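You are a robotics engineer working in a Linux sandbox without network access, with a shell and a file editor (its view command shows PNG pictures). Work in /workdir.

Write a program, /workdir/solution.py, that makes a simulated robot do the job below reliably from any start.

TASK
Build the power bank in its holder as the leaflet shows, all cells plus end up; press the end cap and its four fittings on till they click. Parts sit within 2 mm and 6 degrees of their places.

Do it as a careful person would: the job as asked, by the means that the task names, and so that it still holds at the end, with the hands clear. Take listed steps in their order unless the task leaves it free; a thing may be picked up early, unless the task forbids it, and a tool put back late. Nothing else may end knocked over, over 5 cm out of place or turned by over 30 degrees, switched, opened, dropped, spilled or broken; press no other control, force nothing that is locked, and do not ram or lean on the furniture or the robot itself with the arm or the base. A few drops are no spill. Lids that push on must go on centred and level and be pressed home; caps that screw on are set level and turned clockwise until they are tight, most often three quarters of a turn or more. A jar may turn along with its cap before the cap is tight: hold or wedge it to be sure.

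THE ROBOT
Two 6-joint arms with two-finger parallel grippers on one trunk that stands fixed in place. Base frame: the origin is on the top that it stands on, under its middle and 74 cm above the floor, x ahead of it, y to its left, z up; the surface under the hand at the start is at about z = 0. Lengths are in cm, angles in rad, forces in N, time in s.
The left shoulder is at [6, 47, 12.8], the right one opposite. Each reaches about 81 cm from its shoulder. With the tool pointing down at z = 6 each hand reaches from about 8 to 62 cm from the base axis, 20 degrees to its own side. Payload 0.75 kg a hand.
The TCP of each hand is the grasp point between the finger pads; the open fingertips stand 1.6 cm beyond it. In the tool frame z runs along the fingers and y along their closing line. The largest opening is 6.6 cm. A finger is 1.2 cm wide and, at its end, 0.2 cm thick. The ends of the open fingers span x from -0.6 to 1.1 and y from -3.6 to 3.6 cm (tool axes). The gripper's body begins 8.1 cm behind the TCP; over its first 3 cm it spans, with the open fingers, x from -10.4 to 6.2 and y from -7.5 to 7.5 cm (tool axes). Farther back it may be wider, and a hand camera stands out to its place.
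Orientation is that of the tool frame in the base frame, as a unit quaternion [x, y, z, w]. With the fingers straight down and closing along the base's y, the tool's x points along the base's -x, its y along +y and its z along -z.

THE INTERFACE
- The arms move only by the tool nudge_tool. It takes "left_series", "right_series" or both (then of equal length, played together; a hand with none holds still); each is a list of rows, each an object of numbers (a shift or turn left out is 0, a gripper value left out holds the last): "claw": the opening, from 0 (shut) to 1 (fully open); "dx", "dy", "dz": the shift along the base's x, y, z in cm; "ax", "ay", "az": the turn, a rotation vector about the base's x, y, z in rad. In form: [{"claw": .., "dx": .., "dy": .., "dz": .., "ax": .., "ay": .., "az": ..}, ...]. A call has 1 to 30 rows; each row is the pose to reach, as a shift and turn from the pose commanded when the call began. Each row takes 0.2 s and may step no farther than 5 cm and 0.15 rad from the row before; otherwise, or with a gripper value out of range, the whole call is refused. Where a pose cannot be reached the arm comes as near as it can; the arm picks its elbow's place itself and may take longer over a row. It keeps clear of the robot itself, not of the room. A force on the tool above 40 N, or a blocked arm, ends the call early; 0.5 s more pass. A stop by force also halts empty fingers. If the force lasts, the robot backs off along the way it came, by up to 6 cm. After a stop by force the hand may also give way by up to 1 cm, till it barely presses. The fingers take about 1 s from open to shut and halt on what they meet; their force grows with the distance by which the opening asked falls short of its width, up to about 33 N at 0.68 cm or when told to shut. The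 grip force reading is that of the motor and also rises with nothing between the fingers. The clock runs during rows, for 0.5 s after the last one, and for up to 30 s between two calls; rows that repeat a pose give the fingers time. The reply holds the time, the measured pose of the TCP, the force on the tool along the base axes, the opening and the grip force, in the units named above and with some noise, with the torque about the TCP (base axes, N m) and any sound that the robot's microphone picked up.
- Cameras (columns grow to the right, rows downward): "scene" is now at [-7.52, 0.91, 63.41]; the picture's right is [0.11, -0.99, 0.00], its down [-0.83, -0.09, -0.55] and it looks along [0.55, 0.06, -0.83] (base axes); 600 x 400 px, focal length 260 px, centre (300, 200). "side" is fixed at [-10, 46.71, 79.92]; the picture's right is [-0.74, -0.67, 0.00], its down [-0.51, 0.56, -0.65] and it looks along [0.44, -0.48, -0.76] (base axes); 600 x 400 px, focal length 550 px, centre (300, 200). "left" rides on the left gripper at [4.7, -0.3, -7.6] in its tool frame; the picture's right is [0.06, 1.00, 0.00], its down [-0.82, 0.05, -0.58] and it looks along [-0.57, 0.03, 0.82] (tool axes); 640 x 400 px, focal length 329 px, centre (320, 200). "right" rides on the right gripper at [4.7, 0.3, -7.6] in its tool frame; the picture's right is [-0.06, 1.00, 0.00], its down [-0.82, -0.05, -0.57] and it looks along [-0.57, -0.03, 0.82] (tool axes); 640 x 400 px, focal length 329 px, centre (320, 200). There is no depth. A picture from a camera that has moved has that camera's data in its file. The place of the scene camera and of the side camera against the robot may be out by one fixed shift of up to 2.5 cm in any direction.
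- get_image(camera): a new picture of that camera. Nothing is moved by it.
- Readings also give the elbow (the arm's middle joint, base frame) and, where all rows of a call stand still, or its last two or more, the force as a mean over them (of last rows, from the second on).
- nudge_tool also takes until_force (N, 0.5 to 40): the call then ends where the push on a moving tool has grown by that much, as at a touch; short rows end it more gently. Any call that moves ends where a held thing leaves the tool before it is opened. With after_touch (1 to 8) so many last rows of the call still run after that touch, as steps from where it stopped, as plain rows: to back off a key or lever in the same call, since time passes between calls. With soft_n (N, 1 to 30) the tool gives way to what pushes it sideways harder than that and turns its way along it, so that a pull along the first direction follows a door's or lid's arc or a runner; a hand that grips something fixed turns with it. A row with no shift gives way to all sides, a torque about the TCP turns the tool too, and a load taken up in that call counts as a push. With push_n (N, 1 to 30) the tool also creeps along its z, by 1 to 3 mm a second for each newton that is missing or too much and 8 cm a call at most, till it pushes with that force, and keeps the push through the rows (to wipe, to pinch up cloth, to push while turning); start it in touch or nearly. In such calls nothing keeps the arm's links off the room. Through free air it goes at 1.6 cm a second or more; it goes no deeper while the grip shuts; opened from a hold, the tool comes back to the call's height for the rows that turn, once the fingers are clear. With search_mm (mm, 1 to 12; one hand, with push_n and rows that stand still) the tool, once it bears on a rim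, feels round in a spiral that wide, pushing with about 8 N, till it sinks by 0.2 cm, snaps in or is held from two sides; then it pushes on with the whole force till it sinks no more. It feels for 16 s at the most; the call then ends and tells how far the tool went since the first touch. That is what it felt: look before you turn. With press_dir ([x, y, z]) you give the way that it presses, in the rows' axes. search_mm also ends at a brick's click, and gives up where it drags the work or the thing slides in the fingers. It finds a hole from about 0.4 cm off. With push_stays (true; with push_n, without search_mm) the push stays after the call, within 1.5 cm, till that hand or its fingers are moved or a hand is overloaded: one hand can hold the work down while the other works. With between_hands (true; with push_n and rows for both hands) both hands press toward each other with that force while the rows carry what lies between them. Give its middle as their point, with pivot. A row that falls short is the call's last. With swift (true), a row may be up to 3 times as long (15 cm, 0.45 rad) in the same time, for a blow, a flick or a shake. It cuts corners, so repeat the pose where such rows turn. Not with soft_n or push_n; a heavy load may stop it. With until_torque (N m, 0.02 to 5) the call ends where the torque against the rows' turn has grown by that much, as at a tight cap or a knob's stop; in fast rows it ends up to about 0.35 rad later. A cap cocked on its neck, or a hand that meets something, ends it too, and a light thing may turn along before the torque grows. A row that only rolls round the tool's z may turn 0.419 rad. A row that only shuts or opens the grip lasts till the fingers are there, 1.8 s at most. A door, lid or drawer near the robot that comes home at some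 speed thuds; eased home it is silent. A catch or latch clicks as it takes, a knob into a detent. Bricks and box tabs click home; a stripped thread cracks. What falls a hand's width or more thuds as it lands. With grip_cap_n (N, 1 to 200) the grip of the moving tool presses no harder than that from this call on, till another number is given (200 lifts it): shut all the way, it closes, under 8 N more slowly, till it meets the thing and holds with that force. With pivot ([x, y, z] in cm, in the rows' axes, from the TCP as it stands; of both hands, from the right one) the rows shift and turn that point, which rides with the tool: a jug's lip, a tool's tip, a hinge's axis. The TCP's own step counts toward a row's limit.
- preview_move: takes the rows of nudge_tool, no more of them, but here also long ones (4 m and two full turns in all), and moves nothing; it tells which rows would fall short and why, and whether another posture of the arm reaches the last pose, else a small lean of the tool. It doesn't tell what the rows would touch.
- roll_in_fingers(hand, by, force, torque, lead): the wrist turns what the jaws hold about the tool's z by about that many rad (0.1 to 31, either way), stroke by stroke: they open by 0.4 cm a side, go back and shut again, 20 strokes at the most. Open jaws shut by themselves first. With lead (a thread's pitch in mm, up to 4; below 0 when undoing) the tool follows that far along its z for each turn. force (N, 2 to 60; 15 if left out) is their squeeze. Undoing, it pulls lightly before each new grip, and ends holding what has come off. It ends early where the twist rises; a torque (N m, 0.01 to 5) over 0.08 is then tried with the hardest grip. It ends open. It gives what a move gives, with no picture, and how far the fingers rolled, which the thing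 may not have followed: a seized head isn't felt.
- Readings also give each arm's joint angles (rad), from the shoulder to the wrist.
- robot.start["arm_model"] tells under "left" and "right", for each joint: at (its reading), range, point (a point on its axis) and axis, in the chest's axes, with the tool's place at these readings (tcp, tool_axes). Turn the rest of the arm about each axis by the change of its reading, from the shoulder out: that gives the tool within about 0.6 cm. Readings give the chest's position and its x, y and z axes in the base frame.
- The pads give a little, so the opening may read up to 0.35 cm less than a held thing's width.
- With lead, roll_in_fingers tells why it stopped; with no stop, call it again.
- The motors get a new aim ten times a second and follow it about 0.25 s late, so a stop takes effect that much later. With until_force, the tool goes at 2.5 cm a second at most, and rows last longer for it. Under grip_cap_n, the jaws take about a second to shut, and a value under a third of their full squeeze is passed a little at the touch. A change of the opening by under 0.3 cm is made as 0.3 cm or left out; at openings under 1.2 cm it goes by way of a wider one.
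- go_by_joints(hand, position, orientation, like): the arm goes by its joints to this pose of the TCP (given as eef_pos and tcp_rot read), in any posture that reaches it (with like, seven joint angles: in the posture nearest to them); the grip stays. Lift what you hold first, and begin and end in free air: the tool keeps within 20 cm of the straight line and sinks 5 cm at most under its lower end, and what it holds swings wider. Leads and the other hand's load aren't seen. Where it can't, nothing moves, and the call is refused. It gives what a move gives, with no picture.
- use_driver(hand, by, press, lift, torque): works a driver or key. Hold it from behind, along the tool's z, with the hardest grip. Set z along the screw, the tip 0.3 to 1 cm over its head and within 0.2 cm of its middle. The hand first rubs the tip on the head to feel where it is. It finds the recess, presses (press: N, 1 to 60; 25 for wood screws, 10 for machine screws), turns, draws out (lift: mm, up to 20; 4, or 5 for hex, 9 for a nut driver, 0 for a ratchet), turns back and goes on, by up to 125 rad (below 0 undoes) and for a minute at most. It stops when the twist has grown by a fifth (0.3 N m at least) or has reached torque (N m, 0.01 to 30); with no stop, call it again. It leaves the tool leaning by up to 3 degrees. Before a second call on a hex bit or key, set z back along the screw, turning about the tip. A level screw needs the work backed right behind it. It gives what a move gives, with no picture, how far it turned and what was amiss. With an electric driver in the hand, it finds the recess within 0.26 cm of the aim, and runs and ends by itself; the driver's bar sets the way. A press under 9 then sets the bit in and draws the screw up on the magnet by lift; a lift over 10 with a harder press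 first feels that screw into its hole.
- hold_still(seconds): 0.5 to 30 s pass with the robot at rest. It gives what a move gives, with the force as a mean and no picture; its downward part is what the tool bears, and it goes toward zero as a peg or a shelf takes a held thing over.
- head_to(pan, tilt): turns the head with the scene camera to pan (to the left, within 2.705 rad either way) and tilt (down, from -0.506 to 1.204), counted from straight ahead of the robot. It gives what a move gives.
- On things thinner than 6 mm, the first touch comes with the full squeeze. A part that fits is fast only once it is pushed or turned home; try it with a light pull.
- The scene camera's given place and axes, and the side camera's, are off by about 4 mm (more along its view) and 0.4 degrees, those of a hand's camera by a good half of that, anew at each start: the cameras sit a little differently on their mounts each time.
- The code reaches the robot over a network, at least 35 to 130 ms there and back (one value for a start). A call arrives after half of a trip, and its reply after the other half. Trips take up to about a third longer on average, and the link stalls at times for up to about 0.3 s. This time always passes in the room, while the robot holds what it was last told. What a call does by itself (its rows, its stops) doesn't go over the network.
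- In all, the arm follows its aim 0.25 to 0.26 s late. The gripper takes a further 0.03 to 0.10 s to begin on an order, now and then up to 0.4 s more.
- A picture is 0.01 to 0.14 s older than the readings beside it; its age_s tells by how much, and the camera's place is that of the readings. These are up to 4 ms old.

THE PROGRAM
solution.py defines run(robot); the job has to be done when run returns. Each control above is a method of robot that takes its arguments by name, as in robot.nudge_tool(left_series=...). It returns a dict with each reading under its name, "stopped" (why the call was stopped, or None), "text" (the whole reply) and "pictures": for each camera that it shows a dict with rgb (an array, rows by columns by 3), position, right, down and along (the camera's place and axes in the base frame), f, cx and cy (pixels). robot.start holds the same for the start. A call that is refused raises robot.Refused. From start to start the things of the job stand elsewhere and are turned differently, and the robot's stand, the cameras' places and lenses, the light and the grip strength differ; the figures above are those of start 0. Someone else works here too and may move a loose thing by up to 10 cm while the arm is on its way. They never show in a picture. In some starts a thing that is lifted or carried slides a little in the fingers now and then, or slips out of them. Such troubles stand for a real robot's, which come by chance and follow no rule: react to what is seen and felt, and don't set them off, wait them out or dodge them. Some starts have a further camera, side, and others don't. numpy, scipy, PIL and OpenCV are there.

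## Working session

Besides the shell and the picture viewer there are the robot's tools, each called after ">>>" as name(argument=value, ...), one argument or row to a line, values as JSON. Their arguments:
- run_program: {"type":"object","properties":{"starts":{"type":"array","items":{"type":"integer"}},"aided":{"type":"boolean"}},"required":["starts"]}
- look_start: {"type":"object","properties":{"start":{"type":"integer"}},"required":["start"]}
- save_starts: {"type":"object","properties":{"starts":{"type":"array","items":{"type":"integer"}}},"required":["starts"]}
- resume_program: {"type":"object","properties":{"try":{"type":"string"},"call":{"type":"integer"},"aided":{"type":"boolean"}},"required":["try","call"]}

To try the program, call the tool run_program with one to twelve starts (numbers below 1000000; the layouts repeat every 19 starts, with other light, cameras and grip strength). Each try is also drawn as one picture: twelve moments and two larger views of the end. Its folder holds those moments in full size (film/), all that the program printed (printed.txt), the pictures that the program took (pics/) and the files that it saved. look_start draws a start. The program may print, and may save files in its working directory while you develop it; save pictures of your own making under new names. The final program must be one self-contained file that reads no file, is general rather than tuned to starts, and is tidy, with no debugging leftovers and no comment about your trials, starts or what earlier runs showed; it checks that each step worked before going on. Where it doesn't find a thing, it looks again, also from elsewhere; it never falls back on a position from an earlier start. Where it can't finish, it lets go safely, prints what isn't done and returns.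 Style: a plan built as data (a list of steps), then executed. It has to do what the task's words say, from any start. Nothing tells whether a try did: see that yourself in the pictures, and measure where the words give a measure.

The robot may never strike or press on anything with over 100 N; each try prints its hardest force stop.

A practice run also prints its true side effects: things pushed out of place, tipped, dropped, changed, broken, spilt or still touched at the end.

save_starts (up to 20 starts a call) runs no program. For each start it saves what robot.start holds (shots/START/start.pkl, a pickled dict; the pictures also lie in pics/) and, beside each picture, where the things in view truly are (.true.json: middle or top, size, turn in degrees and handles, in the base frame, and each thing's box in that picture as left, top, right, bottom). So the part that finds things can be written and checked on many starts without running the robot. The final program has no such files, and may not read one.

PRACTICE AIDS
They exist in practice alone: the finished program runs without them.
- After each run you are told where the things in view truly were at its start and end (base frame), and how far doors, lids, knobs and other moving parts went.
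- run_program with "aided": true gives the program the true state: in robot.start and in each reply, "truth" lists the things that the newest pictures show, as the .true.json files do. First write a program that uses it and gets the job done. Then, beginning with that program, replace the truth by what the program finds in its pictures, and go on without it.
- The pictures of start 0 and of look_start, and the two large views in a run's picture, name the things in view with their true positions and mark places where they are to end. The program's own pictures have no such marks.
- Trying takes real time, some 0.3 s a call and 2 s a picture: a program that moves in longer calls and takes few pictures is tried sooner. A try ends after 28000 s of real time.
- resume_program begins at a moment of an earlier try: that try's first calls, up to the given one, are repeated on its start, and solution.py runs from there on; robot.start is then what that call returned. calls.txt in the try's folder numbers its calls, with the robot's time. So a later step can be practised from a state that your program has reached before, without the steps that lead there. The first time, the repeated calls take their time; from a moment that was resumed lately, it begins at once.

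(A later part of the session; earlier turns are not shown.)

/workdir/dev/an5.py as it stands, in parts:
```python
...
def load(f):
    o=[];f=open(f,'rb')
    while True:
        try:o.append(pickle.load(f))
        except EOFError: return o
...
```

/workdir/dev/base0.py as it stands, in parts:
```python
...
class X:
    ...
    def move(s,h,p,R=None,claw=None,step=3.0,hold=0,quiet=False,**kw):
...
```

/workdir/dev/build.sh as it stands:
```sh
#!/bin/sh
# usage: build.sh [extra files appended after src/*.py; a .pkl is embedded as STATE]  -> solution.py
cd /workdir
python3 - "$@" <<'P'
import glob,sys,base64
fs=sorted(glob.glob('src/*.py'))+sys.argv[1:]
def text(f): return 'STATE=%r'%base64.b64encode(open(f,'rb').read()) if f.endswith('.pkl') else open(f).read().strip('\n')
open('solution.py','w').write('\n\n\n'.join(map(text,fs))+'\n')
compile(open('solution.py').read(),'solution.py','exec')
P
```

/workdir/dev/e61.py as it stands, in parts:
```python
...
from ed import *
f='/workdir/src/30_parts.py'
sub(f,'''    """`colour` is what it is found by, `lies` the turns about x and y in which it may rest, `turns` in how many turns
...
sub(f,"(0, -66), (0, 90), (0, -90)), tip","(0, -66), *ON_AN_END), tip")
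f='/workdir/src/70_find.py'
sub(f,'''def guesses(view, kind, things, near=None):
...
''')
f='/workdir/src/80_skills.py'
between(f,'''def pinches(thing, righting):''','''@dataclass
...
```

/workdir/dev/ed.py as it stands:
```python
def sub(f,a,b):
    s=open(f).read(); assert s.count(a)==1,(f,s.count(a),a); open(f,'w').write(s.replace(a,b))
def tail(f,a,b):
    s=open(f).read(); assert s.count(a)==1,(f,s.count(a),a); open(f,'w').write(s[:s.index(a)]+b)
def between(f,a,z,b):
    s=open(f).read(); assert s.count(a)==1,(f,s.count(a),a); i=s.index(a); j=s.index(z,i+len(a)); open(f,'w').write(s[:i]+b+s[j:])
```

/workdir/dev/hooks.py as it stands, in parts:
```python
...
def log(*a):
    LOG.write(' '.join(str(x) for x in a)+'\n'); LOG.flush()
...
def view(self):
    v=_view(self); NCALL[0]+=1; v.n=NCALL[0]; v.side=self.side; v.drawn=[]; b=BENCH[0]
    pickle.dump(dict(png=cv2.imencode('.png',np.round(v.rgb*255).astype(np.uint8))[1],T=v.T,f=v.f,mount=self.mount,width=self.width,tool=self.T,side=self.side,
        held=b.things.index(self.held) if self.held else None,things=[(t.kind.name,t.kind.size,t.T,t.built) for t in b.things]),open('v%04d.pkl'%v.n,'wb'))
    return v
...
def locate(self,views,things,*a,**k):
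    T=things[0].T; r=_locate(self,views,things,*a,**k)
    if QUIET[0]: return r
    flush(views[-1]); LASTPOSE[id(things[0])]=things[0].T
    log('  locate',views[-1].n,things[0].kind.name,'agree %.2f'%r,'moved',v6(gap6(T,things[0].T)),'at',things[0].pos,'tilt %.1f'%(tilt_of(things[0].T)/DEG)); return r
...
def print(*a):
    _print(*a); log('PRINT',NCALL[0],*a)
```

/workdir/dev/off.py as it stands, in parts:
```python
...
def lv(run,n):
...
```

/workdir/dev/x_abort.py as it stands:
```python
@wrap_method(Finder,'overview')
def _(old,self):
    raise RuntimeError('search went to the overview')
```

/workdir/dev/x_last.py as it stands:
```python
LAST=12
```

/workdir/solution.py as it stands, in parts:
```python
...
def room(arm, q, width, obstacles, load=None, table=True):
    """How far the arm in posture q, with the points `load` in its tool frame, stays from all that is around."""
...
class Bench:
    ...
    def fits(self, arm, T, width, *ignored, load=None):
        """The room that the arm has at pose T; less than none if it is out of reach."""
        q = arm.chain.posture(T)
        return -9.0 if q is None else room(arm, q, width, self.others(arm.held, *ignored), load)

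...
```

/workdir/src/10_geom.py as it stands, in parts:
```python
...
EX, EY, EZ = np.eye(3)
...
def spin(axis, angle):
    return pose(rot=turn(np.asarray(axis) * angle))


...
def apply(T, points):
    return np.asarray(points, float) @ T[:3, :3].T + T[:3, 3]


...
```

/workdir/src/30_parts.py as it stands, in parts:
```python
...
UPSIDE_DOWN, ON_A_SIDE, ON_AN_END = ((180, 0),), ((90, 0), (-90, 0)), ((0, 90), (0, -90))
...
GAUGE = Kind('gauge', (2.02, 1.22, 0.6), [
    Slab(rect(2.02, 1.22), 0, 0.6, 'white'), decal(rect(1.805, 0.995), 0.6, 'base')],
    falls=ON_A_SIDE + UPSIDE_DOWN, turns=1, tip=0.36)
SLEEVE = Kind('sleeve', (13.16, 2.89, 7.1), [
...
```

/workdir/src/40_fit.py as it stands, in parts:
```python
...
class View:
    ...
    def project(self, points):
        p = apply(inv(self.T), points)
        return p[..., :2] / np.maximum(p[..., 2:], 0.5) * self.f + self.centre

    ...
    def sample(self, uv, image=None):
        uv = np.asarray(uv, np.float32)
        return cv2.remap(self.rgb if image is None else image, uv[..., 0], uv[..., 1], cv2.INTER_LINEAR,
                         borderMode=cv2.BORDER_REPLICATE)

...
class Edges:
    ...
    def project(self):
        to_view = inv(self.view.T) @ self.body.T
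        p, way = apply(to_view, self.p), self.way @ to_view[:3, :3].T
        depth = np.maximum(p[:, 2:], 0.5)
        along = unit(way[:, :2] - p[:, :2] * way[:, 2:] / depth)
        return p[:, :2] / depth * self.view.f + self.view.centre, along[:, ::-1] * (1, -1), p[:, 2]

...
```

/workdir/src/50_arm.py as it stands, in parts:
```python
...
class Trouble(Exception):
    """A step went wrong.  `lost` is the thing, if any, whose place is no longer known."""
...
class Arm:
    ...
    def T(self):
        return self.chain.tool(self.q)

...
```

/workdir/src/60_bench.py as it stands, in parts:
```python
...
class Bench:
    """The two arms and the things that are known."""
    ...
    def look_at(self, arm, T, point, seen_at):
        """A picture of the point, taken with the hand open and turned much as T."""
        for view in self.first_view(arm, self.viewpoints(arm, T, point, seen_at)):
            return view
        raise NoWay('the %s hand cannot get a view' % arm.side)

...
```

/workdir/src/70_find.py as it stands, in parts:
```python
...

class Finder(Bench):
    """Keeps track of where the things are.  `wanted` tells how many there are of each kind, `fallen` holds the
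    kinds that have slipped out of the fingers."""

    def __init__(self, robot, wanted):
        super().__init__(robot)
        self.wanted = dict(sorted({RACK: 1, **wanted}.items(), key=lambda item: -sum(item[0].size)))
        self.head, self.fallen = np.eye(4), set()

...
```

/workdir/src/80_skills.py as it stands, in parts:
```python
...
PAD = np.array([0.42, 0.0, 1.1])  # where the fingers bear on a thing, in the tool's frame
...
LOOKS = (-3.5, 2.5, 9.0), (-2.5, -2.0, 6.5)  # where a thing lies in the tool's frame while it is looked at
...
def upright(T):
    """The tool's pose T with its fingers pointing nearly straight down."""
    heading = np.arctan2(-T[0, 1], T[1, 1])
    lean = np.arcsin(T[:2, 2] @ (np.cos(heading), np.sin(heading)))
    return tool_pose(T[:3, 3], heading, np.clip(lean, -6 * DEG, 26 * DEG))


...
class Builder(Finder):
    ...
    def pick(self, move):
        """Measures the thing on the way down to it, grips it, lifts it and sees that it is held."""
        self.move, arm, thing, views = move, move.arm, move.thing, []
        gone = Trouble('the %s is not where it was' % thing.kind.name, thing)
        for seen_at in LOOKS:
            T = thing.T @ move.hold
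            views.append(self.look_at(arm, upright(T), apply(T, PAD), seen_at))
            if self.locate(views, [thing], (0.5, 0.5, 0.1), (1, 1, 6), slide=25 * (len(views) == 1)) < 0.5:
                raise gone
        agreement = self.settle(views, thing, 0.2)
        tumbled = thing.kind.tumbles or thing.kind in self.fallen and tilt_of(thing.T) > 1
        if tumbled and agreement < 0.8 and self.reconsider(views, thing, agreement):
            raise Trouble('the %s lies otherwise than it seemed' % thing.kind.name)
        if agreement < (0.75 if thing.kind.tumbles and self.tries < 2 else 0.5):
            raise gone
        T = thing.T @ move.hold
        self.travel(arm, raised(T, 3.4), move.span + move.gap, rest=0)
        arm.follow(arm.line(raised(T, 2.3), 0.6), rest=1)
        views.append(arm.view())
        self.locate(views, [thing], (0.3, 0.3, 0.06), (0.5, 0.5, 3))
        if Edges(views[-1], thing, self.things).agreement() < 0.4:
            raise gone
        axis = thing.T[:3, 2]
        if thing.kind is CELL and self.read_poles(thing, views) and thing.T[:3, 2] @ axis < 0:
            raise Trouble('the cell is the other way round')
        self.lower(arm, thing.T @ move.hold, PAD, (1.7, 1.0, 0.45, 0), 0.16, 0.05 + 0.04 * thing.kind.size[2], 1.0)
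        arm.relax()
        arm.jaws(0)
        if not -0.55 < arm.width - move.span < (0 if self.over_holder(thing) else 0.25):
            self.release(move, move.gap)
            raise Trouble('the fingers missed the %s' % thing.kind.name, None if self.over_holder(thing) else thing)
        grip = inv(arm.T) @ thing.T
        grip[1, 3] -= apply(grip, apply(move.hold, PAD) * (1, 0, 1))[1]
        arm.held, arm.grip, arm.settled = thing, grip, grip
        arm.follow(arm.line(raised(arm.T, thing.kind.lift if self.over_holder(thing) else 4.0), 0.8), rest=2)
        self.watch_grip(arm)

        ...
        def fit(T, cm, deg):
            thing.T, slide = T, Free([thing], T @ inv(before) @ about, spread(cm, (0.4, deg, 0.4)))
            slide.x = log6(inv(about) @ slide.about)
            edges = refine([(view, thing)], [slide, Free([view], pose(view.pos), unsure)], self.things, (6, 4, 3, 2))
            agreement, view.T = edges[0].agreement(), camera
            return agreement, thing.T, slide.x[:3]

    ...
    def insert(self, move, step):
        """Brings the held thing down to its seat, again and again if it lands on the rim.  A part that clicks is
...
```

```bash
cd /workdir; cat > /tmp/e.py <<'E'
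import sys; sys.path.insert(0,'dev')
from ed import *
sub('src/30_parts.py',"falls=ON_A_SIDE + UPSIDE_DOWN, turns=1, tip=0.36","falls=ON_A_SIDE + ON_AN_END + UPSIDE_DOWN, turns=1, tip=0.36")
sub('src/70_find.py',"""class Finder(Bench):""",'''def reads_backward(view, gauge):
    """Whether the figures on the display stand on their heads, as the gauge is thought to lie."""
    text = cv2.putText(np.zeros((80, 240), np.uint8), '188%', (10, 65), cv2.FONT_HERSHEY_DUPLEX, 2, 255, 4)
    x, y, w, h = cv2.boundingRect(text)
    figures = cv2.resize(text[y:y + h, x:x + w].astype(np.float32), (77, 24), interpolation=cv2.INTER_AREA)
    xs, ys = np.meshgrid(np.arange(-41, 42) * 0.02, np.arange(15, -15, -1) * 0.02)
    seen = view.sample(view.project(apply(gauge.T, np.dstack([xs, ys, xs * 0 + GAUGE.size[2]])))).mean(2)
    forward, backward = (cv2.matchTemplate(seen, cv2.GaussianBlur(way, (0, 0), 1.5), cv2.TM_CCOEFF_NORMED).max()
                         for way in (figures, cv2.flip(figures, -1)))
    return backward > forward + 0.08


class Finder(Bench):''')
sub('src/80_skills.py',"""            raise Trouble('the cell is the other way round')
""","""            raise Trouble('the cell is the other way round')
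        if thing.kind is GAUGE and axis[2] > 0.9 and reads_backward(views[-1], thing):
            thing.T = thing.T @ spin(EZ, np.pi)
            raise Trouble('the gauge is the other way round')
""")
E
python /tmp/e.py; awk 'length>120{print FILENAME": "FNR}' src/*.py
cat > dev/an65.py <<'E'
exec(open('/workdir/dev/off.py').read())
import os
res=Counter()
for d in sorted(glob.glob('/workdir/runs/03[0789]_*')):
    run=os.path.basename(d)
    try: lines=open(d+'/log.txt').read().split('\n')
    except Exception as e: continue
    for n in sorted(set(int(l.split()[1]) for l in lines if l.startswith('  locate') and ' gauge ' in l))[2:3]:
        v=lv(run,n); g=[t for t in v.things if t.kind is GAUGE][0]
        Bench.locate(type('B',(),dict(things=v.things))(),[v],[g],(.3,.3,.1),(1,1,4),slide=10)
        a=reads_backward(v,g); g.T=g.T@spin(EZ,np.pi); res[bool(a),bool(reads_backward(v,g))]+=1
print(res)
E
python dev/an65.py; cat > dev/x_fg.py <<'E'
_restore=restore
def restore(robot,cls=None):
    b,s=_restore(robot,cls); b.fallen.add(GAUGE); return b,s
E
cat dev/x_r.py dev/x_fallen.py; sed -i 's/^FLIP=.*/FLIP=(CAP,)/' dev/x_flip.py; ls runs/049_start148/*.pkl | grep -v "/v0"
```

```text
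Counter({(False, True): 21})
def run(robot):
    b,s=restore(robot)
    try:
        for step in PLAN[s.get('step',-1)+1:LAST]: b.do(step)
        print('done')
    except Exception as e:
        log(traceback.format_exc()); print('failed',e)
LAST=None
@wrap_method(Builder,'do')
def _(old,self,step):
    self.fallen.add(step.kind); return old(self,step)
runs/049_start148/f842.pkl
runs/049_start148/moves.pkl
```

```bash
cd /workdir; python -c "
import pickle; s=pickle.load(open('runs/049_start148/f842.pkl','rb')); print(s.get('step'),s['n'])"; dev/build.sh dev/hooks.py dev/x_r.py dev/x_abort.py dev/x_last.py dev/x_fg.py dev/x_flip.py runs/049_start148/f842.pkl && python -c "import ast;ast.parse(open('solution.py').read());print('ok')"
```

```text
8 842
ok
```

>>> resume_program(
  try="049_start148",
  call=842,
)

```text
start 148: the program ran to its end; ended at 1441 s after 279 calls; force stops 0; side effects: none; picture: runs/050_start148/film.png
truly, at the start (base frame, cm): purple cell middle [22.3, 22.7, 3.6], turned 161.0 degrees; purple cell middle [17.6, 15.9, 0.9], turned 92.0 degrees; purple cell middle [22.4, -2.4, 3.6], turned -174.0 degrees; purple cell middle [49.7, 23.7, 3.6], turned 166.0 degrees; purple cell middle [32.0, 16.0, 3.9], turned -90.0 degrees; purple cell middle [32.0, 11.8, 3.9], turned -90.0 degrees; orange cell spacer middle [37.0, 27.3, 1.0], turned 167.0 degrees; contact strip middle [45.8, 23.5, 1.1], turned -92.0 degrees; green charge board middle [39.8, 7.5, 1.4], turned -88.0 degrees; charge gauge middle [45.8, 7.5, 1.3], turned -90.0 degrees; blue aluminium sleeve middle [47.3, -15.3, 3.8], turned -108.0 degrees; white end cap middle [37.8, -21.5, 1.5], turned -90.0 degrees; rubber port cover middle [14.9, -1.1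, 0.6], turned 118.0 degrees; rubber port cover middle [12.9, -19.8, 0.6], turned -120.0 degrees; red power button middle [27.9, -17.6, 0.9], turned 136.0 degrees; yellow torch lens middle [23.9, -8.6, 0.9], turned -115.0 degrees
truly, at the end (base frame, cm): purple cell middle [30.4, -0.5, 4.7], turned 137.0 degrees; purple cell middle [30.4, 3.6, 4.7], turned -99.0 degrees; purple cell middle [30.4, -6.6, 4.7], turned -167.0 degrees; purple cell middle [30.4, 1.6, 4.7], turned 115.0 degrees; purple cell middle [30.4, -2.5, 4.7], turned -115.0 degrees; purple cell middle [30.4, -4.6, 4.7], turned -113.0 degrees; orange cell spacer middle [30.4, -1.5, 8.0], turned 91.0 degrees; green charge board middle [30.3, -1.4, 8.9], turned -89.0 degrees; charge gauge middle [30.3, -2.2, 8.9], turned -89.0 degrees; blue aluminium sleeve middle [30.4, -1.4, 6.0], turned -89.0 degrees; white end cap middle [12.7, -34.3, 0.5], turned 171.0 degrees; rubber port cover middle [14.9, -1.1, 0.6], turned 118.0 degrees; rubber port cover middle [12.9, -19.8, 0.6], turned -120.0 degrees; red power button middle [27.9, -17.6, 0.9], turned 136.0 degrees; yellow torch lens middle [23.9, -8.6, 0.9], turned -115.0 degrees; wide white plug middle [18.2, -64.1, 0.4], turned -90.0 degrees
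the gauge is not where it was; trying again
the gauge is not where it was; trying again
the gauge is not where it was; trying again
the gauge is not where it was; trying again
the gauge is not where it was; trying again
the gauge is the other way round; trying again
HACK the end cap has been left to topple
the right arm was stopped: stopped in row 3 (right hand): the held thing left the tool; the commanded pose is now the measured one; trying again
the right hand cannot get a view; trying again
the right hand cannot get a view; trying again
the right hand cannot get a view; trying again
the right hand cannot get a view; trying again
the right hand cannot get a view; trying again
the right hand cannot get a view; trying again
the right hand cannot get a view; trying again
failed too many tries have failed
```

```bash
cd /workdir; grep -v "creep\|stops so far" runs/050_start148/log.txt | cut -c1-170 | awk '/STEP 10/{skip=1} /RESULT sleeve/{skip=0} !skip' | head -130
```

```text
STEP 9 gauge 843 time 60 cpu 1
 PICK 843 gauge left [41.11 35.94  0.33] tilt 180 gap 1.4 tool z [-0.68  0.21 -0.71]
  locate 845 gauge agree 0.96 moved [ 0.1  0.2 -0. ] mm [ 0.  -0.   0.4] deg at [41.12 35.96  0.62] tilt 179.9
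  locate 847 gauge agree 0.97 moved [-0.4 -0.2  0.3] mm [ 0.1 -0.  -0.2] deg at [41.08 35.94  0.65] tilt 179.9
  locate 847 gauge agree 0.98 moved [-0.1  0.   0.3] mm [ 1.3 -0.2  0. ] deg at [41.07 35.94  0.69] tilt 178.6
  locate 847 gauge agree 0.97 moved [-0.1  0.   0.2] mm [ 0.  -0.  -0.1] deg at [41.09 35.93  0.62] tilt 180.0
  locate 850 gauge agree 0.98 moved [ 0.2 -0.2 -0.3] mm [ 0.  -0.   0.1] deg at [41.11 35.91  0.59] tilt 179.9
  jaws [ 0.1 -0.   0. ] mm [0. 0. 0.] deg w 1.09
  grip 858 True agree 1.00 moved [-0.1 -0.  -0.1] mm [-0.  -0.6  0. ] deg w 1.09
  tips in part [-0.36  0.39]
 SETDOWN 858 gauge [41. 36.  0.]
  grip 861 True agree 0.89 moved [ 0.1 -0.  -0.1] mm [ 0.   0.8 -0. ] deg w 1.09
  SINK 869 from [ 2.1 -0.1  7.3] mm [-0.2  0.1  0.5] deg rests -0.05 owed 0.30 now [ 2.  -0.5 -0.5] mm [-0.4  0.4  0.5] deg
  jaws [-0.2  0.6 -0.3] mm [ 0.1 -0.  -0.2] deg w 2.79
 PICK 872 gauge left [41.22 35.98  1.01] tilt 90 gap 1.4 tool z [-0.33  0.63 -0.71]
  locate 874 gauge agree 0.47 moved [ 4.6 -6.2  0. ] mm [ 0.1 -0.1  0.5] deg at [41.54 35.63  1.01] tilt 90.1
PRINT 874 the gauge is not where it was; trying again
EXAMINE [41.69 35.36  1.  ] left [876, 878]
  locate 878 mat agree 0.87 moved [-0.2 -0.1  0. ] mm [0. 0. 0.] deg at [35.82 -1.1   0.  ] tilt 0.0
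  FOUND gauge [41.28 35.93  1.03] z 1.03 tilt 90 yaw 94 ['0.59', '0.95']
SEARCHED time 98 cpu 6
SAVED f878.pkl call 878
 PICK 878 gauge left [41.28 35.93  1.03] tilt 90 gap 1.4 tool z [-0.31  0.63 -0.71]
  locate 880 gauge agree 0.43 moved [ 4.5 -4.9  0. ] mm [ 0.1 -0.1  1.2] deg at [41.6  35.71  1.03] tilt 90.3
PRINT 880 the gauge is not where it was; trying again
EXAMINE [41.74 35.44  1.  ] left [883, 885]
  locate 885 mat agree 0.91 moved [0.1 0.3 0. ] mm [ 0.  0. -0.] deg at [35.83 -1.07  0.  ] tilt 0.0
  FOUND gauge [41.28 35.96  1.04] z 1.04 tilt 90 yaw 98 ['0.55', '0.92']
SEARCHED time 106 cpu 8
SAVED f885.pkl call 885
 PICK 885 gauge left [41.28 35.96  1.04] tilt 90 gap 1.4 tool z [-0.33  0.63 -0.71]
  locate 887 gauge agree 0.48 moved [ 4.6 -5.4  0. ] mm [ 0.1 -0.1  0.2] deg at [41.6  35.69  1.04] tilt 90.3
PRINT 887 the gauge is not where it was; trying again
EXAMINE [41.74 35.42  1.  ] left [890, 892]
  locate 892 mat agree 0.90 moved [-0.1  0.1  0. ] mm [ 0.  0. -0.] deg at [35.82 -1.07  0.  ] tilt 0.0
  FOUND gauge [41.28 35.96  1.03] z 1.03 tilt 90 yaw 95 ['0.59', '0.89']
SEARCHED time 115 cpu 10
SAVED f892.pkl call 892
 PICK 892 gauge left [41.28 35.96  1.03] tilt 90 gap 1.4 tool z [-0.31  0.63 -0.71]
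  locate 894 gauge agree 0.46 moved [ 4.4 -5.6 -0. ] mm [ 0.2 -0.2  0.4] deg at [41.58 35.66  1.03] tilt 90.3
PRINT 894 the gauge is not where it was; trying again
EXAMINE [41.72 35.4   1.  ] left [897, 899]
  locate 899 mat agree 0.88 moved [ 0.5 -0.1  0. ] mm [0. 0. 0.] deg at [35.87 -1.08  0.  ] tilt 0.0
  FOUND gauge [41.3  35.95  1.04] z 1.04 tilt 90 yaw 97 ['0.57', '0.92']
SEARCHED time 123 cpu 12
SAVED f899.pkl call 899
 PICK 899 gauge left [41.3  35.95  1.04] tilt 90 gap 1.4 tool z [-0.32  0.63 -0.71]
  locate 901 gauge agree 0.49 moved [ 3.6 -5.5  0. ] mm [ 0.  -0.   1.3] deg at [41.52 35.67  1.04] tilt 90.2
PRINT 901 the gauge is not where it was; trying again
EXAMINE [41.66 35.41  1.  ] left [904, 906]
  locate 906 mat agree 0.87 moved [-0.4 -0.3  0. ] mm [ 0. -0. -0.] deg at [35.83 -1.11  0.  ] tilt 0.0
  FOUND gauge [41.29 35.93  1.04] z 1.04 tilt 90 yaw 95 ['0.58', '0.95']
SEARCHED time 133 cpu 15
SAVED f906.pkl call 906
 PICK 906 gauge left [41.29 35.93  1.04] tilt 90 gap 1.4 tool z [-0.32  0.63 -0.71]
  locate 908 gauge agree 0.94 moved [-0.1  0.2 -0.2] mm [-0.1  0.1 -0. ] deg at [41.15 36.21  1.02] tilt 90.2
  locate 910 gauge agree 0.92 moved [ 0.1  0.1 -0.1] mm [-0.2 -0.1  0.5] deg at [41.15 36.22  1.01] tilt 89.9
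  locate 910 gauge agree 0.92 moved [-0.1  0.1 -0.2] mm [-0.5 -0.2  0.1] deg at [41.15 36.23  0.99] tilt 89.3
  locate 910 gauge agree 0.90 moved [-0.   0.1 -0. ] mm [-0.1  0.  -0. ] deg at [41.15 36.22  1.01] tilt 89.9
  locate 913 gauge agree 0.84 moved [-0.  -0.5 -0.5] mm [ 0.  -0.   0.4] deg at [41.15 36.16  0.95] tilt 89.9
  jaws [ 0.1 -0.1  0.2] mm [-0.1  0.1 -0.2] deg w 1.09
  grip 921 True agree 0.77 moved [-0.2  0.  -1.6] mm [-0.   8.2  0. ] deg w 1.09
  tips in part [ 0.51 -0.12]
 SETDOWN 921 gauge [41. 36.  0.]
  grip 924 True agree 0.41 moved [0.2 0.1 0.6] mm [-0.  -3.   0.1] deg w 1.09
  SINK 931 from [ 1.5 -0.2  7.3] mm [0.  0.1 0.3] deg rests 0.24 owed 0.31 now [ 0.5 -0.3  2.4] mm [-0.3 -0.1  0.3] deg
  jaws [-2.5  1.1  0.2] mm [-0.   0.4 -0.5] deg w 2.67
 PICK 934 gauge left [41.05 35.97  0.3 ] tilt 0 gap 1.4 tool z [-0.03 -0.1  -0.99]
  locate 937 gauge agree 0.80 moved [ 0.1 -0.3 -0.2] mm [ 0.   0.  -0.1] deg at [41.06 35.94 -0.02] tilt 0.0
  locate 939 gauge agree 0.89 moved [-0.3  0.8  0.5] mm [ 0.1 -0.1 -0.8] deg at [41.02 36.02  0.04] tilt 0.2
  locate 939 gauge agree 0.90 moved [0.2 0.3 0.5] mm [ 0.5 -0.6  0.3] deg at [41.04 36.05  0.09] tilt 0.9
  locate 939 gauge agree 0.89 moved [0.1 0.1 0.2] mm [ 0.  -0.  -0.3] deg at [41.02 36.01  0.02] tilt 0.0
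  locate 942 gauge agree 0.91 moved [ 0.1 -0.1 -0.2] mm [ 0.1 -0.   0.4] deg at [41.03 36.    0.  ] tilt 0.1
PRINT 942 the gauge is the other way round; trying again
 PICK 943 gauge left [41.03 36.    0.3 ] tilt 0 gap 1.4 tool z [ 0.03  0.1  -0.99]
  locate 946 gauge agree 0.96 moved [ 0.4  0.7 -0. ] mm [ 0.  -0.1  0.5] deg at [41.08 36.07 -0.  ] tilt 0.2
  locate 948 gauge agree 0.94 moved [ 0.2 -0.8  0.6] mm [-0.1  0.  -0.4] deg at [41.09 35.99  0.06] tilt 0.2
  locate 948 gauge agree 0.95 moved [-0.1 -0.3  0.4] mm [-0.3  0.1  0. ] deg at [41.08 35.97  0.1 ] tilt 0.3
  locate 948 gauge agree 0.94 moved [-0.1 -0.1  0.3] mm [-0. -0. -0.] deg at [41.1  36.01  0.03] tilt 0.0
  locate 951 gauge agree 0.96 moved [-0.7 -0.3  0.1] mm [-0.2  0.   0.1] deg at [41.03 35.97  0.04] tilt 0.2
  jaws [ 0.  -0.2 -0. ] mm [ 0. -0.  0.] deg w 1.09
  grip 959 True agree 0.67 moved [-0.   0.  -0.2] mm [0.  1.3 0. ] deg w 1.09
  tips in part [0.32 0.45]
  grip 962 True agree 0.96 moved [ 0.  -0.   0.2] mm [ 0.  -1.2 -0. ] deg w 1.09
  locate 962 board agree 0.88 moved [-0.6 -0.1 -0.3] mm [-0.  -0.   0.2] deg at [30.47 -1.12  8.41] tilt 0.0
  grip 964 True agree 0.91 moved [ 0. -0.  0.] mm [ 0.  -0.2 -0. ] deg w 1.09
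  locate 964 board agree 0.80 moved [ 0.7 -0.   0.2] mm [ 0.   0.  -0.1] deg at [30.55 -1.12  8.44] tilt 0.0
  grip 967 True agree 0.79 moved [ 0.  0. -0.] mm [-0.   0.3  0. ] deg w 1.09
  locate 967 board agree 0.86 moved [-0.3  0.   0. ] mm [-0.   0.  -0.1] deg at [30.52 -1.12  8.44] tilt 0.0
  SINK 977 from [ 0.5 -0.1  5.6] mm [-0.2 -0.4  0.3] deg rests -0.02 owed 0.40 now [ 0.4 -0.5 -0.2] mm [-0.6 -0.7  0.2] deg
  jaws [-0.1 -0.   0.3] mm [-0. -0.  0.] deg w 2.08
  locate 982 gauge agree 0.96 moved [-0.6 -0.4 -0.8] mm [-0.   0.  -0.5] deg at [30.48 -1.96  8.52] tilt 0.0
  locate 984 gauge agree 0.86 moved [-0.   0.2  0.2] mm [-0. -0. -0.] deg at [30.48 -1.94  8.54] tilt 0.0
  locate 984 gauge agree 1.00 moved [-0.1 -0.1 -0. ] mm [ 0.1 -0.2  0.7] deg at [30.47 -1.95  8.53] tilt 0.2
  locate 984 board agree 0.86 moved [0.1 0.  0. ] mm [-0.  -0.   0.1] deg at [30.48 -1.14  8.38] tilt 0.1
RESULT gauge True [ 0.2 -0.3 -0. ] mm [0.2 0.1 0.6] deg
SAVED s9.pkl call 984
RESULT sleeve True [-0.3 -0.4  0. ] mm [-0.2 -0.  -0.3] deg
SAVED s10.pkl call 1054
 PICK 1054 end cap right [ 38.05 -21.07   1.63] tilt 1 gap 1.4 tool z [-0.    0.71 -0.71]
  locate 1057 end cap agree 1.00 moved [-0.7  0.4  0.3] mm [-0.3 -0.2 -0.1] deg at [ 37.99 -21.03   1.16] tilt 0.7
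  locate 1059 end cap agree 0.92 moved [ 0.4  0.1 -0.3] mm [-0.3  0.1 -0.1] deg at [ 38.02 -21.02   1.13] tilt 0.8
  locate 1059 end cap agree 0.93 moved [-0.  -0.  -0.2] mm [-0.1  0.   0. ] deg at [ 38.02 -21.02   1.11] tilt 0.8
  locate 1059 end cap agree 0.93 moved [ 0.1 -0.1  0.7] mm [-0.6  0.   0. ] deg at [ 38.01 -21.03   1.07] tilt 0.6
  locate 1062 end cap agree 0.95 moved [-0.  -0.3  0.8] mm [ 0.2 -0.  -0.1] deg at [ 38.01 -21.06   1.15] tilt 0.4
  jaws [0.  0.2 0.1] mm [ 0.1 -0.2  0.1] deg w 2.82
  grip 1076 True agree 0.92 moved [ 0.  -0.   0.5] mm [ 0.2  1.  -0.2] deg w 2.82
  tips in part [0.89 0.16]
 SETDOWN 1076 end cap [  5. -30.   0.]
  grip 1079 True agree 0.47 moved [0.1 0.1 0.2] mm [-0.3 -5.2  0.4] deg w 2.82
  SINK 1088 from [ 0.9 -1.   6.7] mm [-0.4 -0.1  0.1] deg rests -0.26 owed 0.26 now [ 0.2  0.3 -2.6] mm [-0.3 -0.6  0.5] deg
  jaws [-0.1 -1.5 -1. ] mm [-0.   0.1 -0.2] deg w 4.51
PRINT 1091 HACK the end cap has been left to topple
EXAMINE [  9.5  -29.69   1.  ] right [1094, 1096]
  FOUND end cap [  4.13 -30.12   0.5 ] z 1.00 tilt 180 yaw 4 ['1.00', '0.91']
SEARCHED time 345 cpu 35
SAVED f1096.pkl call 1096
STEP 11 end cap 1096 time 345 cpu 35
 PICK 1096 end cap right [  4.13 -30.12   0.5 ] tilt 180 gap 1.4 tool z [ 0.71  0.05 -0.71]
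  locate 1098 end cap agree 1.00 moved [ 0.6  1.1 -0.3] mm [ 0.1 -0.1 -0. ] deg at [  4.19 -30.01   0.97] tilt 179.8
  locate 1100 end cap agree 1.00 moved [-0.2  0.2 -0.3] mm [ 0. -0. -0.] deg at [  4.18 -30.     0.94] tilt 179.7
  locate 1100 end cap agree 1.00 moved [-0.  -0.  -0.1] mm [-0.1  0.1 -0. ] deg at [  4.18 -30.     0.93] tilt 179.9
  locate 1100 end cap agree 1.00 moved [ 0.2 -0.  -0.4] mm [ 0.1 -0.1  0. ] deg at [  4.19 -29.99   0.96] tilt 179.8
  locate 1103 end cap agree 1.00 moved [-1.2 -0.3 -0.4] mm [-0.  -0.1 -0.1] deg at [  4.07 -30.02   0.92] tilt 179.8
  jaws [ 0.1 -0.1  0. ] mm [ 0. -0. -0.] deg w 2.81
  grip 1111 True agree 1.00 moved [-0.1 -0.1  0.5] mm [ 0.2  0.1 -0.2] deg w 2.81
  tips in part [0.08 0.83]
 SETDOWN 1111 end cap [  5. -30.   0.]
   call 1113 {} {'stopped': 'stopped in row 3 (right hand): the held thing left the tool; the commanded pose is now the measured one', 'stopped in row 3 (right hand)': 't
PRINT 1113 the right arm was stopped: stopped in row 3 (right hand): the held thing left the tool; the commanded pose is now the measured one; trying again
```

View /workdir/runs/050_start148/film.png

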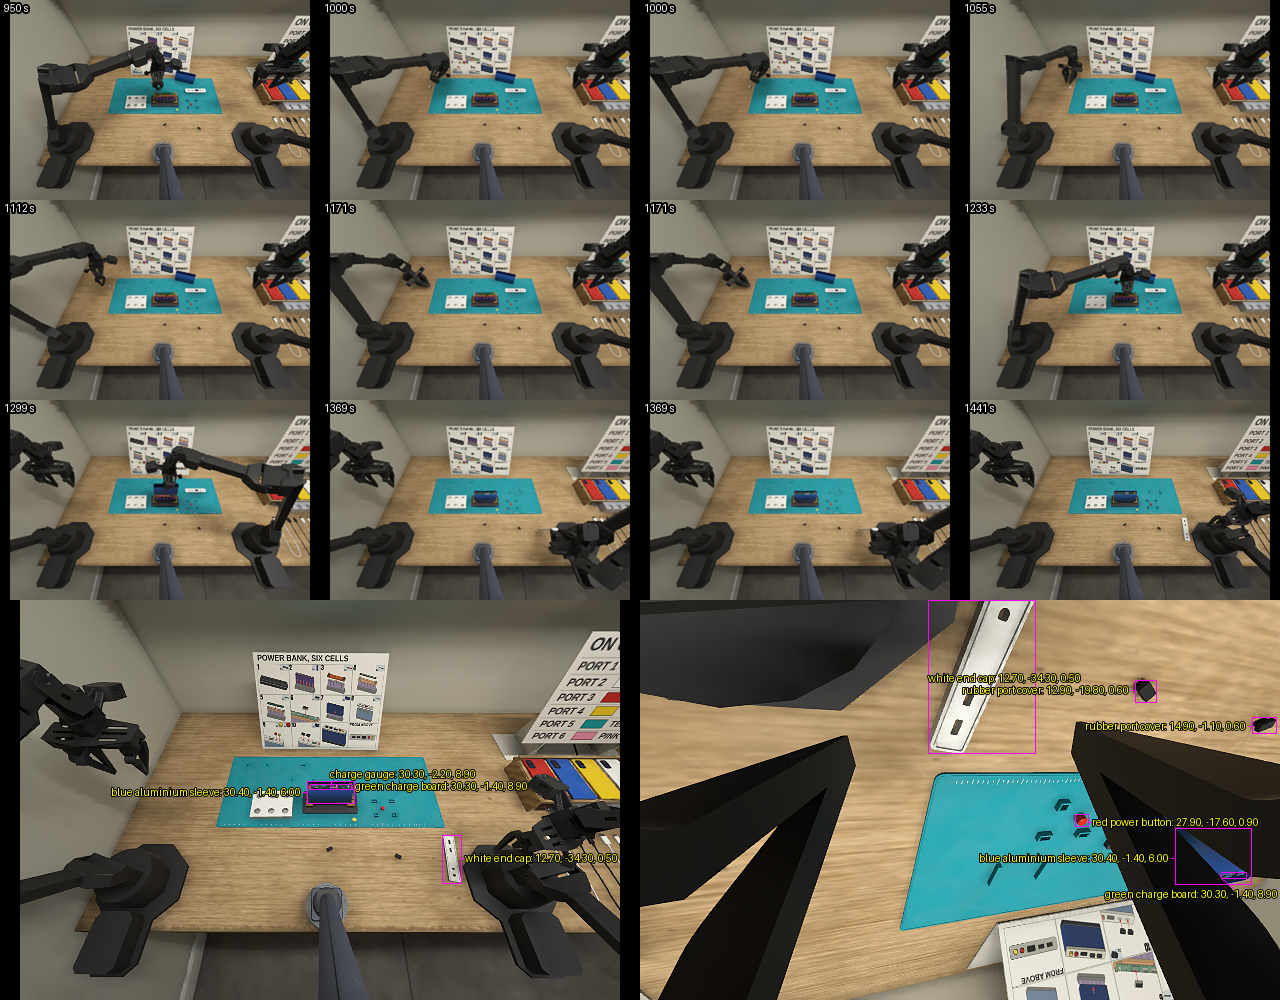

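```bash
cd /workdir; cat > /tmp/e.py <<'E'
import sys; sys.path.insert(0,'dev')
from ed import *
sub('src/80_skills.py',"""        for seen_at in LOOKS:
            T = thing.T @ move.hold
            views.append(self.look_at(arm, upright(T), apply(T, PAD), seen_at))
            if self.locate(views, [thing], (0.5, 0.5, 0.1), (1, 1, 6), slide=25 * (len(views) == 1)) < 0.5:
                raise gone
""","""        for seen_at, slides in zip(LOOKS, ((25, 8), (0,))):
            before, T = thing.T, thing.T @ move.hold
            views.append(self.look_at(arm, upright(T), apply(T, PAD), seen_at))
            for slide in slides:
                if self.locate(views, [thing], (0.5, 0.5, 0.1), (1, 1, 6), slide) >= 0.5:
                    break
                thing.T = before
            else:
                raise gone
""")
E
python /tmp/e.py; awk 'length>120{print FILENAME": "FNR}' src/*.py
cat > dev/an66.py <<'E'
exec(open('/workdir/dev/off.py').read())
for n in (874,880,887,894,901,908):
    for sl in (25,8):
        v=lv('050_start148',n); g=[t for t in v.things if t.kind is GAUGE][0]
        print(n,sl,'%.2f'%Bench.locate(type('B',(),dict(things=v.things))(),[v],[g],(.5,.5,.1),(1,1,6),sl),g.middle)
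E
python dev/an66.py; sed -n 140,259p src/40_fit.py
```

```text
874 25 0.47 [41.69 35.36  1.01]
874 8 0.78 [41.25 35.9   1.01]
880 25 0.43 [41.74 35.44  1.03]
880 8 0.86 [41.3  35.93  1.02]
887 25 0.48 [41.74 35.42  1.04]
887 8 0.91 [41.29 35.91  1.03]
894 25 0.46 [41.72 35.4   1.03]
894 8 0.83 [41.29 35.93  1.03]
901 25 0.49 [41.66 35.41  1.04]
901 8 0.84 [41.28 35.95  1.04]
908 25 0.94 [41.28 35.94  1.02]
908 8 0.94 [41.28 35.95  1.01]
        good = (np.abs(self.misfit()[0]) < 1.0) * np.minimum(self.sure * 3, 1)
        return float((good * self.trust).sum() / self.trust.sum())


def pooled(edges):
    """The agreement of all these edges together; none if they are too few to tell."""
    count = sum(map(len, edges))
    return sum(e.agreement() * len(e) for e in edges) / count if count > 10 else 0.0


def adjoint(T):
    """Carries a small motion (shift, turn) from the frame T into the frame that T is given in."""
    R, t = T[:3, :3], T[:3, 3]
    return np.block([[R, np.cross(t, R, axisb=0, axisc=0)], [np.zeros((3, 3)), R]])


def spread(cm, deg):
    """The covariance of a pose that is unsure by these shifts and turns."""
    return np.diag(np.maximum(np.r_[np.broadcast_to(cm, 3), np.broadcast_to(deg, 3) * DEG], 1e-4) ** 2)


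class Free:
    """An unknown motion of some views and bodies together, about the frame `about`, with its covariance."""

    def __init__(self, members, about, cov):
        self.members, self.about, self.cov = members, about.copy(), cov
        self.weight, self.x = np.linalg.inv(cov), np.zeros(6)

    def advance(self, dx):
        motion = self.about @ step6(dx) @ inv(self.about)
        self.about = self.about @ step6(dx)
        self.x = self.x + dx
        for member in self.members:
            member.T = tidy(motion @ member.T)


def solve(edges, frees, scale):
    """One robust Gauss-Newton step."""
    H = block_diag(*[f.weight for f in frees])
    g = H @ np.concatenate([f.x for f in frees])
    for e in edges:
        error, by_motion = e.misfit()
        J = np.hstack([by_motion @ adjoint(inv(e.view.T) @ f.about) * ((e.body in f.members) - (e.view in f.members))
                       for f in frees])
        w = e.sure * e.trust / (1 + (error / scale) ** 2) ** 2 / max(scale, 1.0) ** 2
        H += J.T @ (J * w[:, None])
        g += J.T @ (w * error)
    covariance = np.linalg.inv(H)
    dx = -covariance @ g
    for k, f in enumerate(frees):
        own = slice(6 * k, 6 * k + 6)
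        f.advance(dx[own])
        f.cov = covariance[own, own]


def refine(pairs, frees, scene, spans=(6, 4, 2.5, 2)):
    """Moves the unknowns until each (view, body) pair lines up.  Returns the pairs' edges."""
    edges = []
    for k, span in enumerate(spans):
        if k % 2 == 0:
            edges = [Edges(view, body, scene) for view, body in pairs]
        used = [e for e in edges if len(e)]
        for _ in range(2):
            for e in used:
                e.measure(span)
            for _ in range(2):
                solve(used, frees, span * 0.45)
    return edges


def best_slide(edges, reach):
    """The shift in the picture, up to `reach` pixels, at which these edges of one view match best."""
    view = edges[0].view
    uv, normal, _ = (np.concatenate(part) for part in zip(*[e.project() for e in edges]))
    tint, contrast, trust = (np.concatenate([getattr(e, key) for e in edges]) for key in ('tint', 'contrast', 'trust'))
    some = np.arange(len(uv))[::len(uv) // 400 + 1]
    soft = cv2.GaussianBlur(view.rgb, (0, 0), 1.2)
    steps = np.arange(-reach, reach + 0.1, 1.5)
    slides, score = np.stack(np.meshgrid(steps, steps), -1).reshape(-1, 2), np.zeros(len(steps) ** 2)
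    for part in np.array_split(some, len(some) // 40 + 1):
        at, across = uv[part, None] + slides, normal[part, None] * 1.5
        change = np.einsum('nsc,nc->ns', view.sample(at + across, soft) - view.sample(at - across, soft), tint[part])
        score += trust[part] @ np.clip(change / (0.03 + 0.35 * contrast[part, None]), -0.3, 1)
    best = (score * (1 - 0.12 * (slides ** 2).sum(1) / reach ** 2)).argmax()
    return slides[best]


def rate_poses(edges, poses, blur):
    """How well the picture matches these edges with their body at each of many poses."""
    view, some = edges.view, slice(None, None, len(edges) // 120 + 1)
    to_view = (inv(view.T) @ poses).astype(np.float32)
    p, way = (np.asarray(v[some], np.float32) @ to_view[:, :3, :3].transpose(0, 2, 1) for v in (edges.p, edges.way))
    p += to_view[:, None, :3, 3]
    xy = p[..., :2] / np.maximum(p[..., 2:], 0.5)
    across = unit(way[..., :2] - xy * way[..., 2:])[..., ::-1] * (1, -1) * blur * 1.25
    uv, soft = xy * view.f + view.centre, cv2.GaussianBlur(view.rgb, (0, 0), blur)
    change = np.einsum('snc,nc->sn', view.sample(uv + across, soft) - view.sample(uv - across, soft), edges.tint[some])
    score = np.clip(change / (0.03 + 0.35 * edges.contrast[some]), -0.3, 1) * view.inside(uv)
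    return score @ edges.trust[some] / edges.trust[some].sum()


def motions(about, *ranges):
    """All motions about a frame that combine the given shifts along, and turns about, its axes."""
    grid = np.stack(np.meshgrid(*ranges, indexing='ij'), -1).reshape(-1, 6)
    steps = np.tile(np.eye(4), (len(grid), 1, 1))
    steps[:, :3, :3], steps[:, :3, 3] = Rotation.from_rotvec(grid[:, 3:]).as_matrix(), grid[:, :3]
    return about @ steps @ inv(about)


def best_few(edges, poses, blur, count):
    """The best of the poses that clearly differ from each other."""
    score, found = rate_poses(edges, poses, blur), []
    marks = np.c_[edges.p[::len(edges) // 8 + 1], np.ones(len(edges))[::len(edges) // 8 + 1]]
    places = (poses @ marks.T)[:, :3]
    pixel = np.linalg.norm(places[0].mean(1) - edges.view.pos) / edges.view.f
    while len(found) < count and score.max() > 0:
        best = score.argmax()
        found.append(poses[best])
        score[np.abs(places - places[best]).max((1, 2)) < 4 * blur * pixel] = 0
    return found
```

```bash
cd /workdir; cat > /tmp/e.py <<'E'
import sys; sys.path.insert(0,'dev')
from ed import *
sub('src/80_skills.py',"""            before, T = thing.T, thing.T @ move.hold
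            views.append(self.look_at(arm, upright(T), apply(T, PAD), seen_at))
            for slide in slides:
                if self.locate(views, [thing], (0.5, 0.5, 0.1), (1, 1, 6), slide) >= 0.5:
                    break
                thing.T = before
            else:
                raise gone
""","""            before, T, fits = thing.T, thing.T @ move.hold, []
            views.append(self.look_at(arm, upright(T), apply(T, PAD), seen_at))
            for slide in slides:
                thing.T = before
                fits.append((self.locate(views, [thing], (0.5, 0.5, 0.1), (1, 1, 6), slide), thing.T))
            agreement, thing.T = max(fits, key=lambda fit: fit[0])
            if agreement < 0.5:
                raise gone
""")
E
python /tmp/e.py; awk 'length>120{print FILENAME": "FNR}' src/*.py; cp -r src keep/src_051
dev/build.sh dev/hooks.py && python -c "import ast;ast.parse(open('solution.py').read());print('ok')"; python dev/dry.py 0 2 0.3 | cut -c1-150; df -h . | tail -1
```

```text
ok
0 L0 10s ok | cell(6,7 t90)>l(5,12 t0); cell(50,27 t90)>l(44,42 t90); cell(41,42 t90)>l(41,42 t0); port(23,-2 t90)>r(14,-12 t0)
1 L1 13s ok | cell(21,20 t90)>l(14,12 t0); port(26,-17 t0)>r(14,-3 t0); port(17,-10 t90)>r(14,-3 t90); port(14,-3 t90)>r(14,-3 t0)
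/dev/vda        252G   19G   63G  23% /
```

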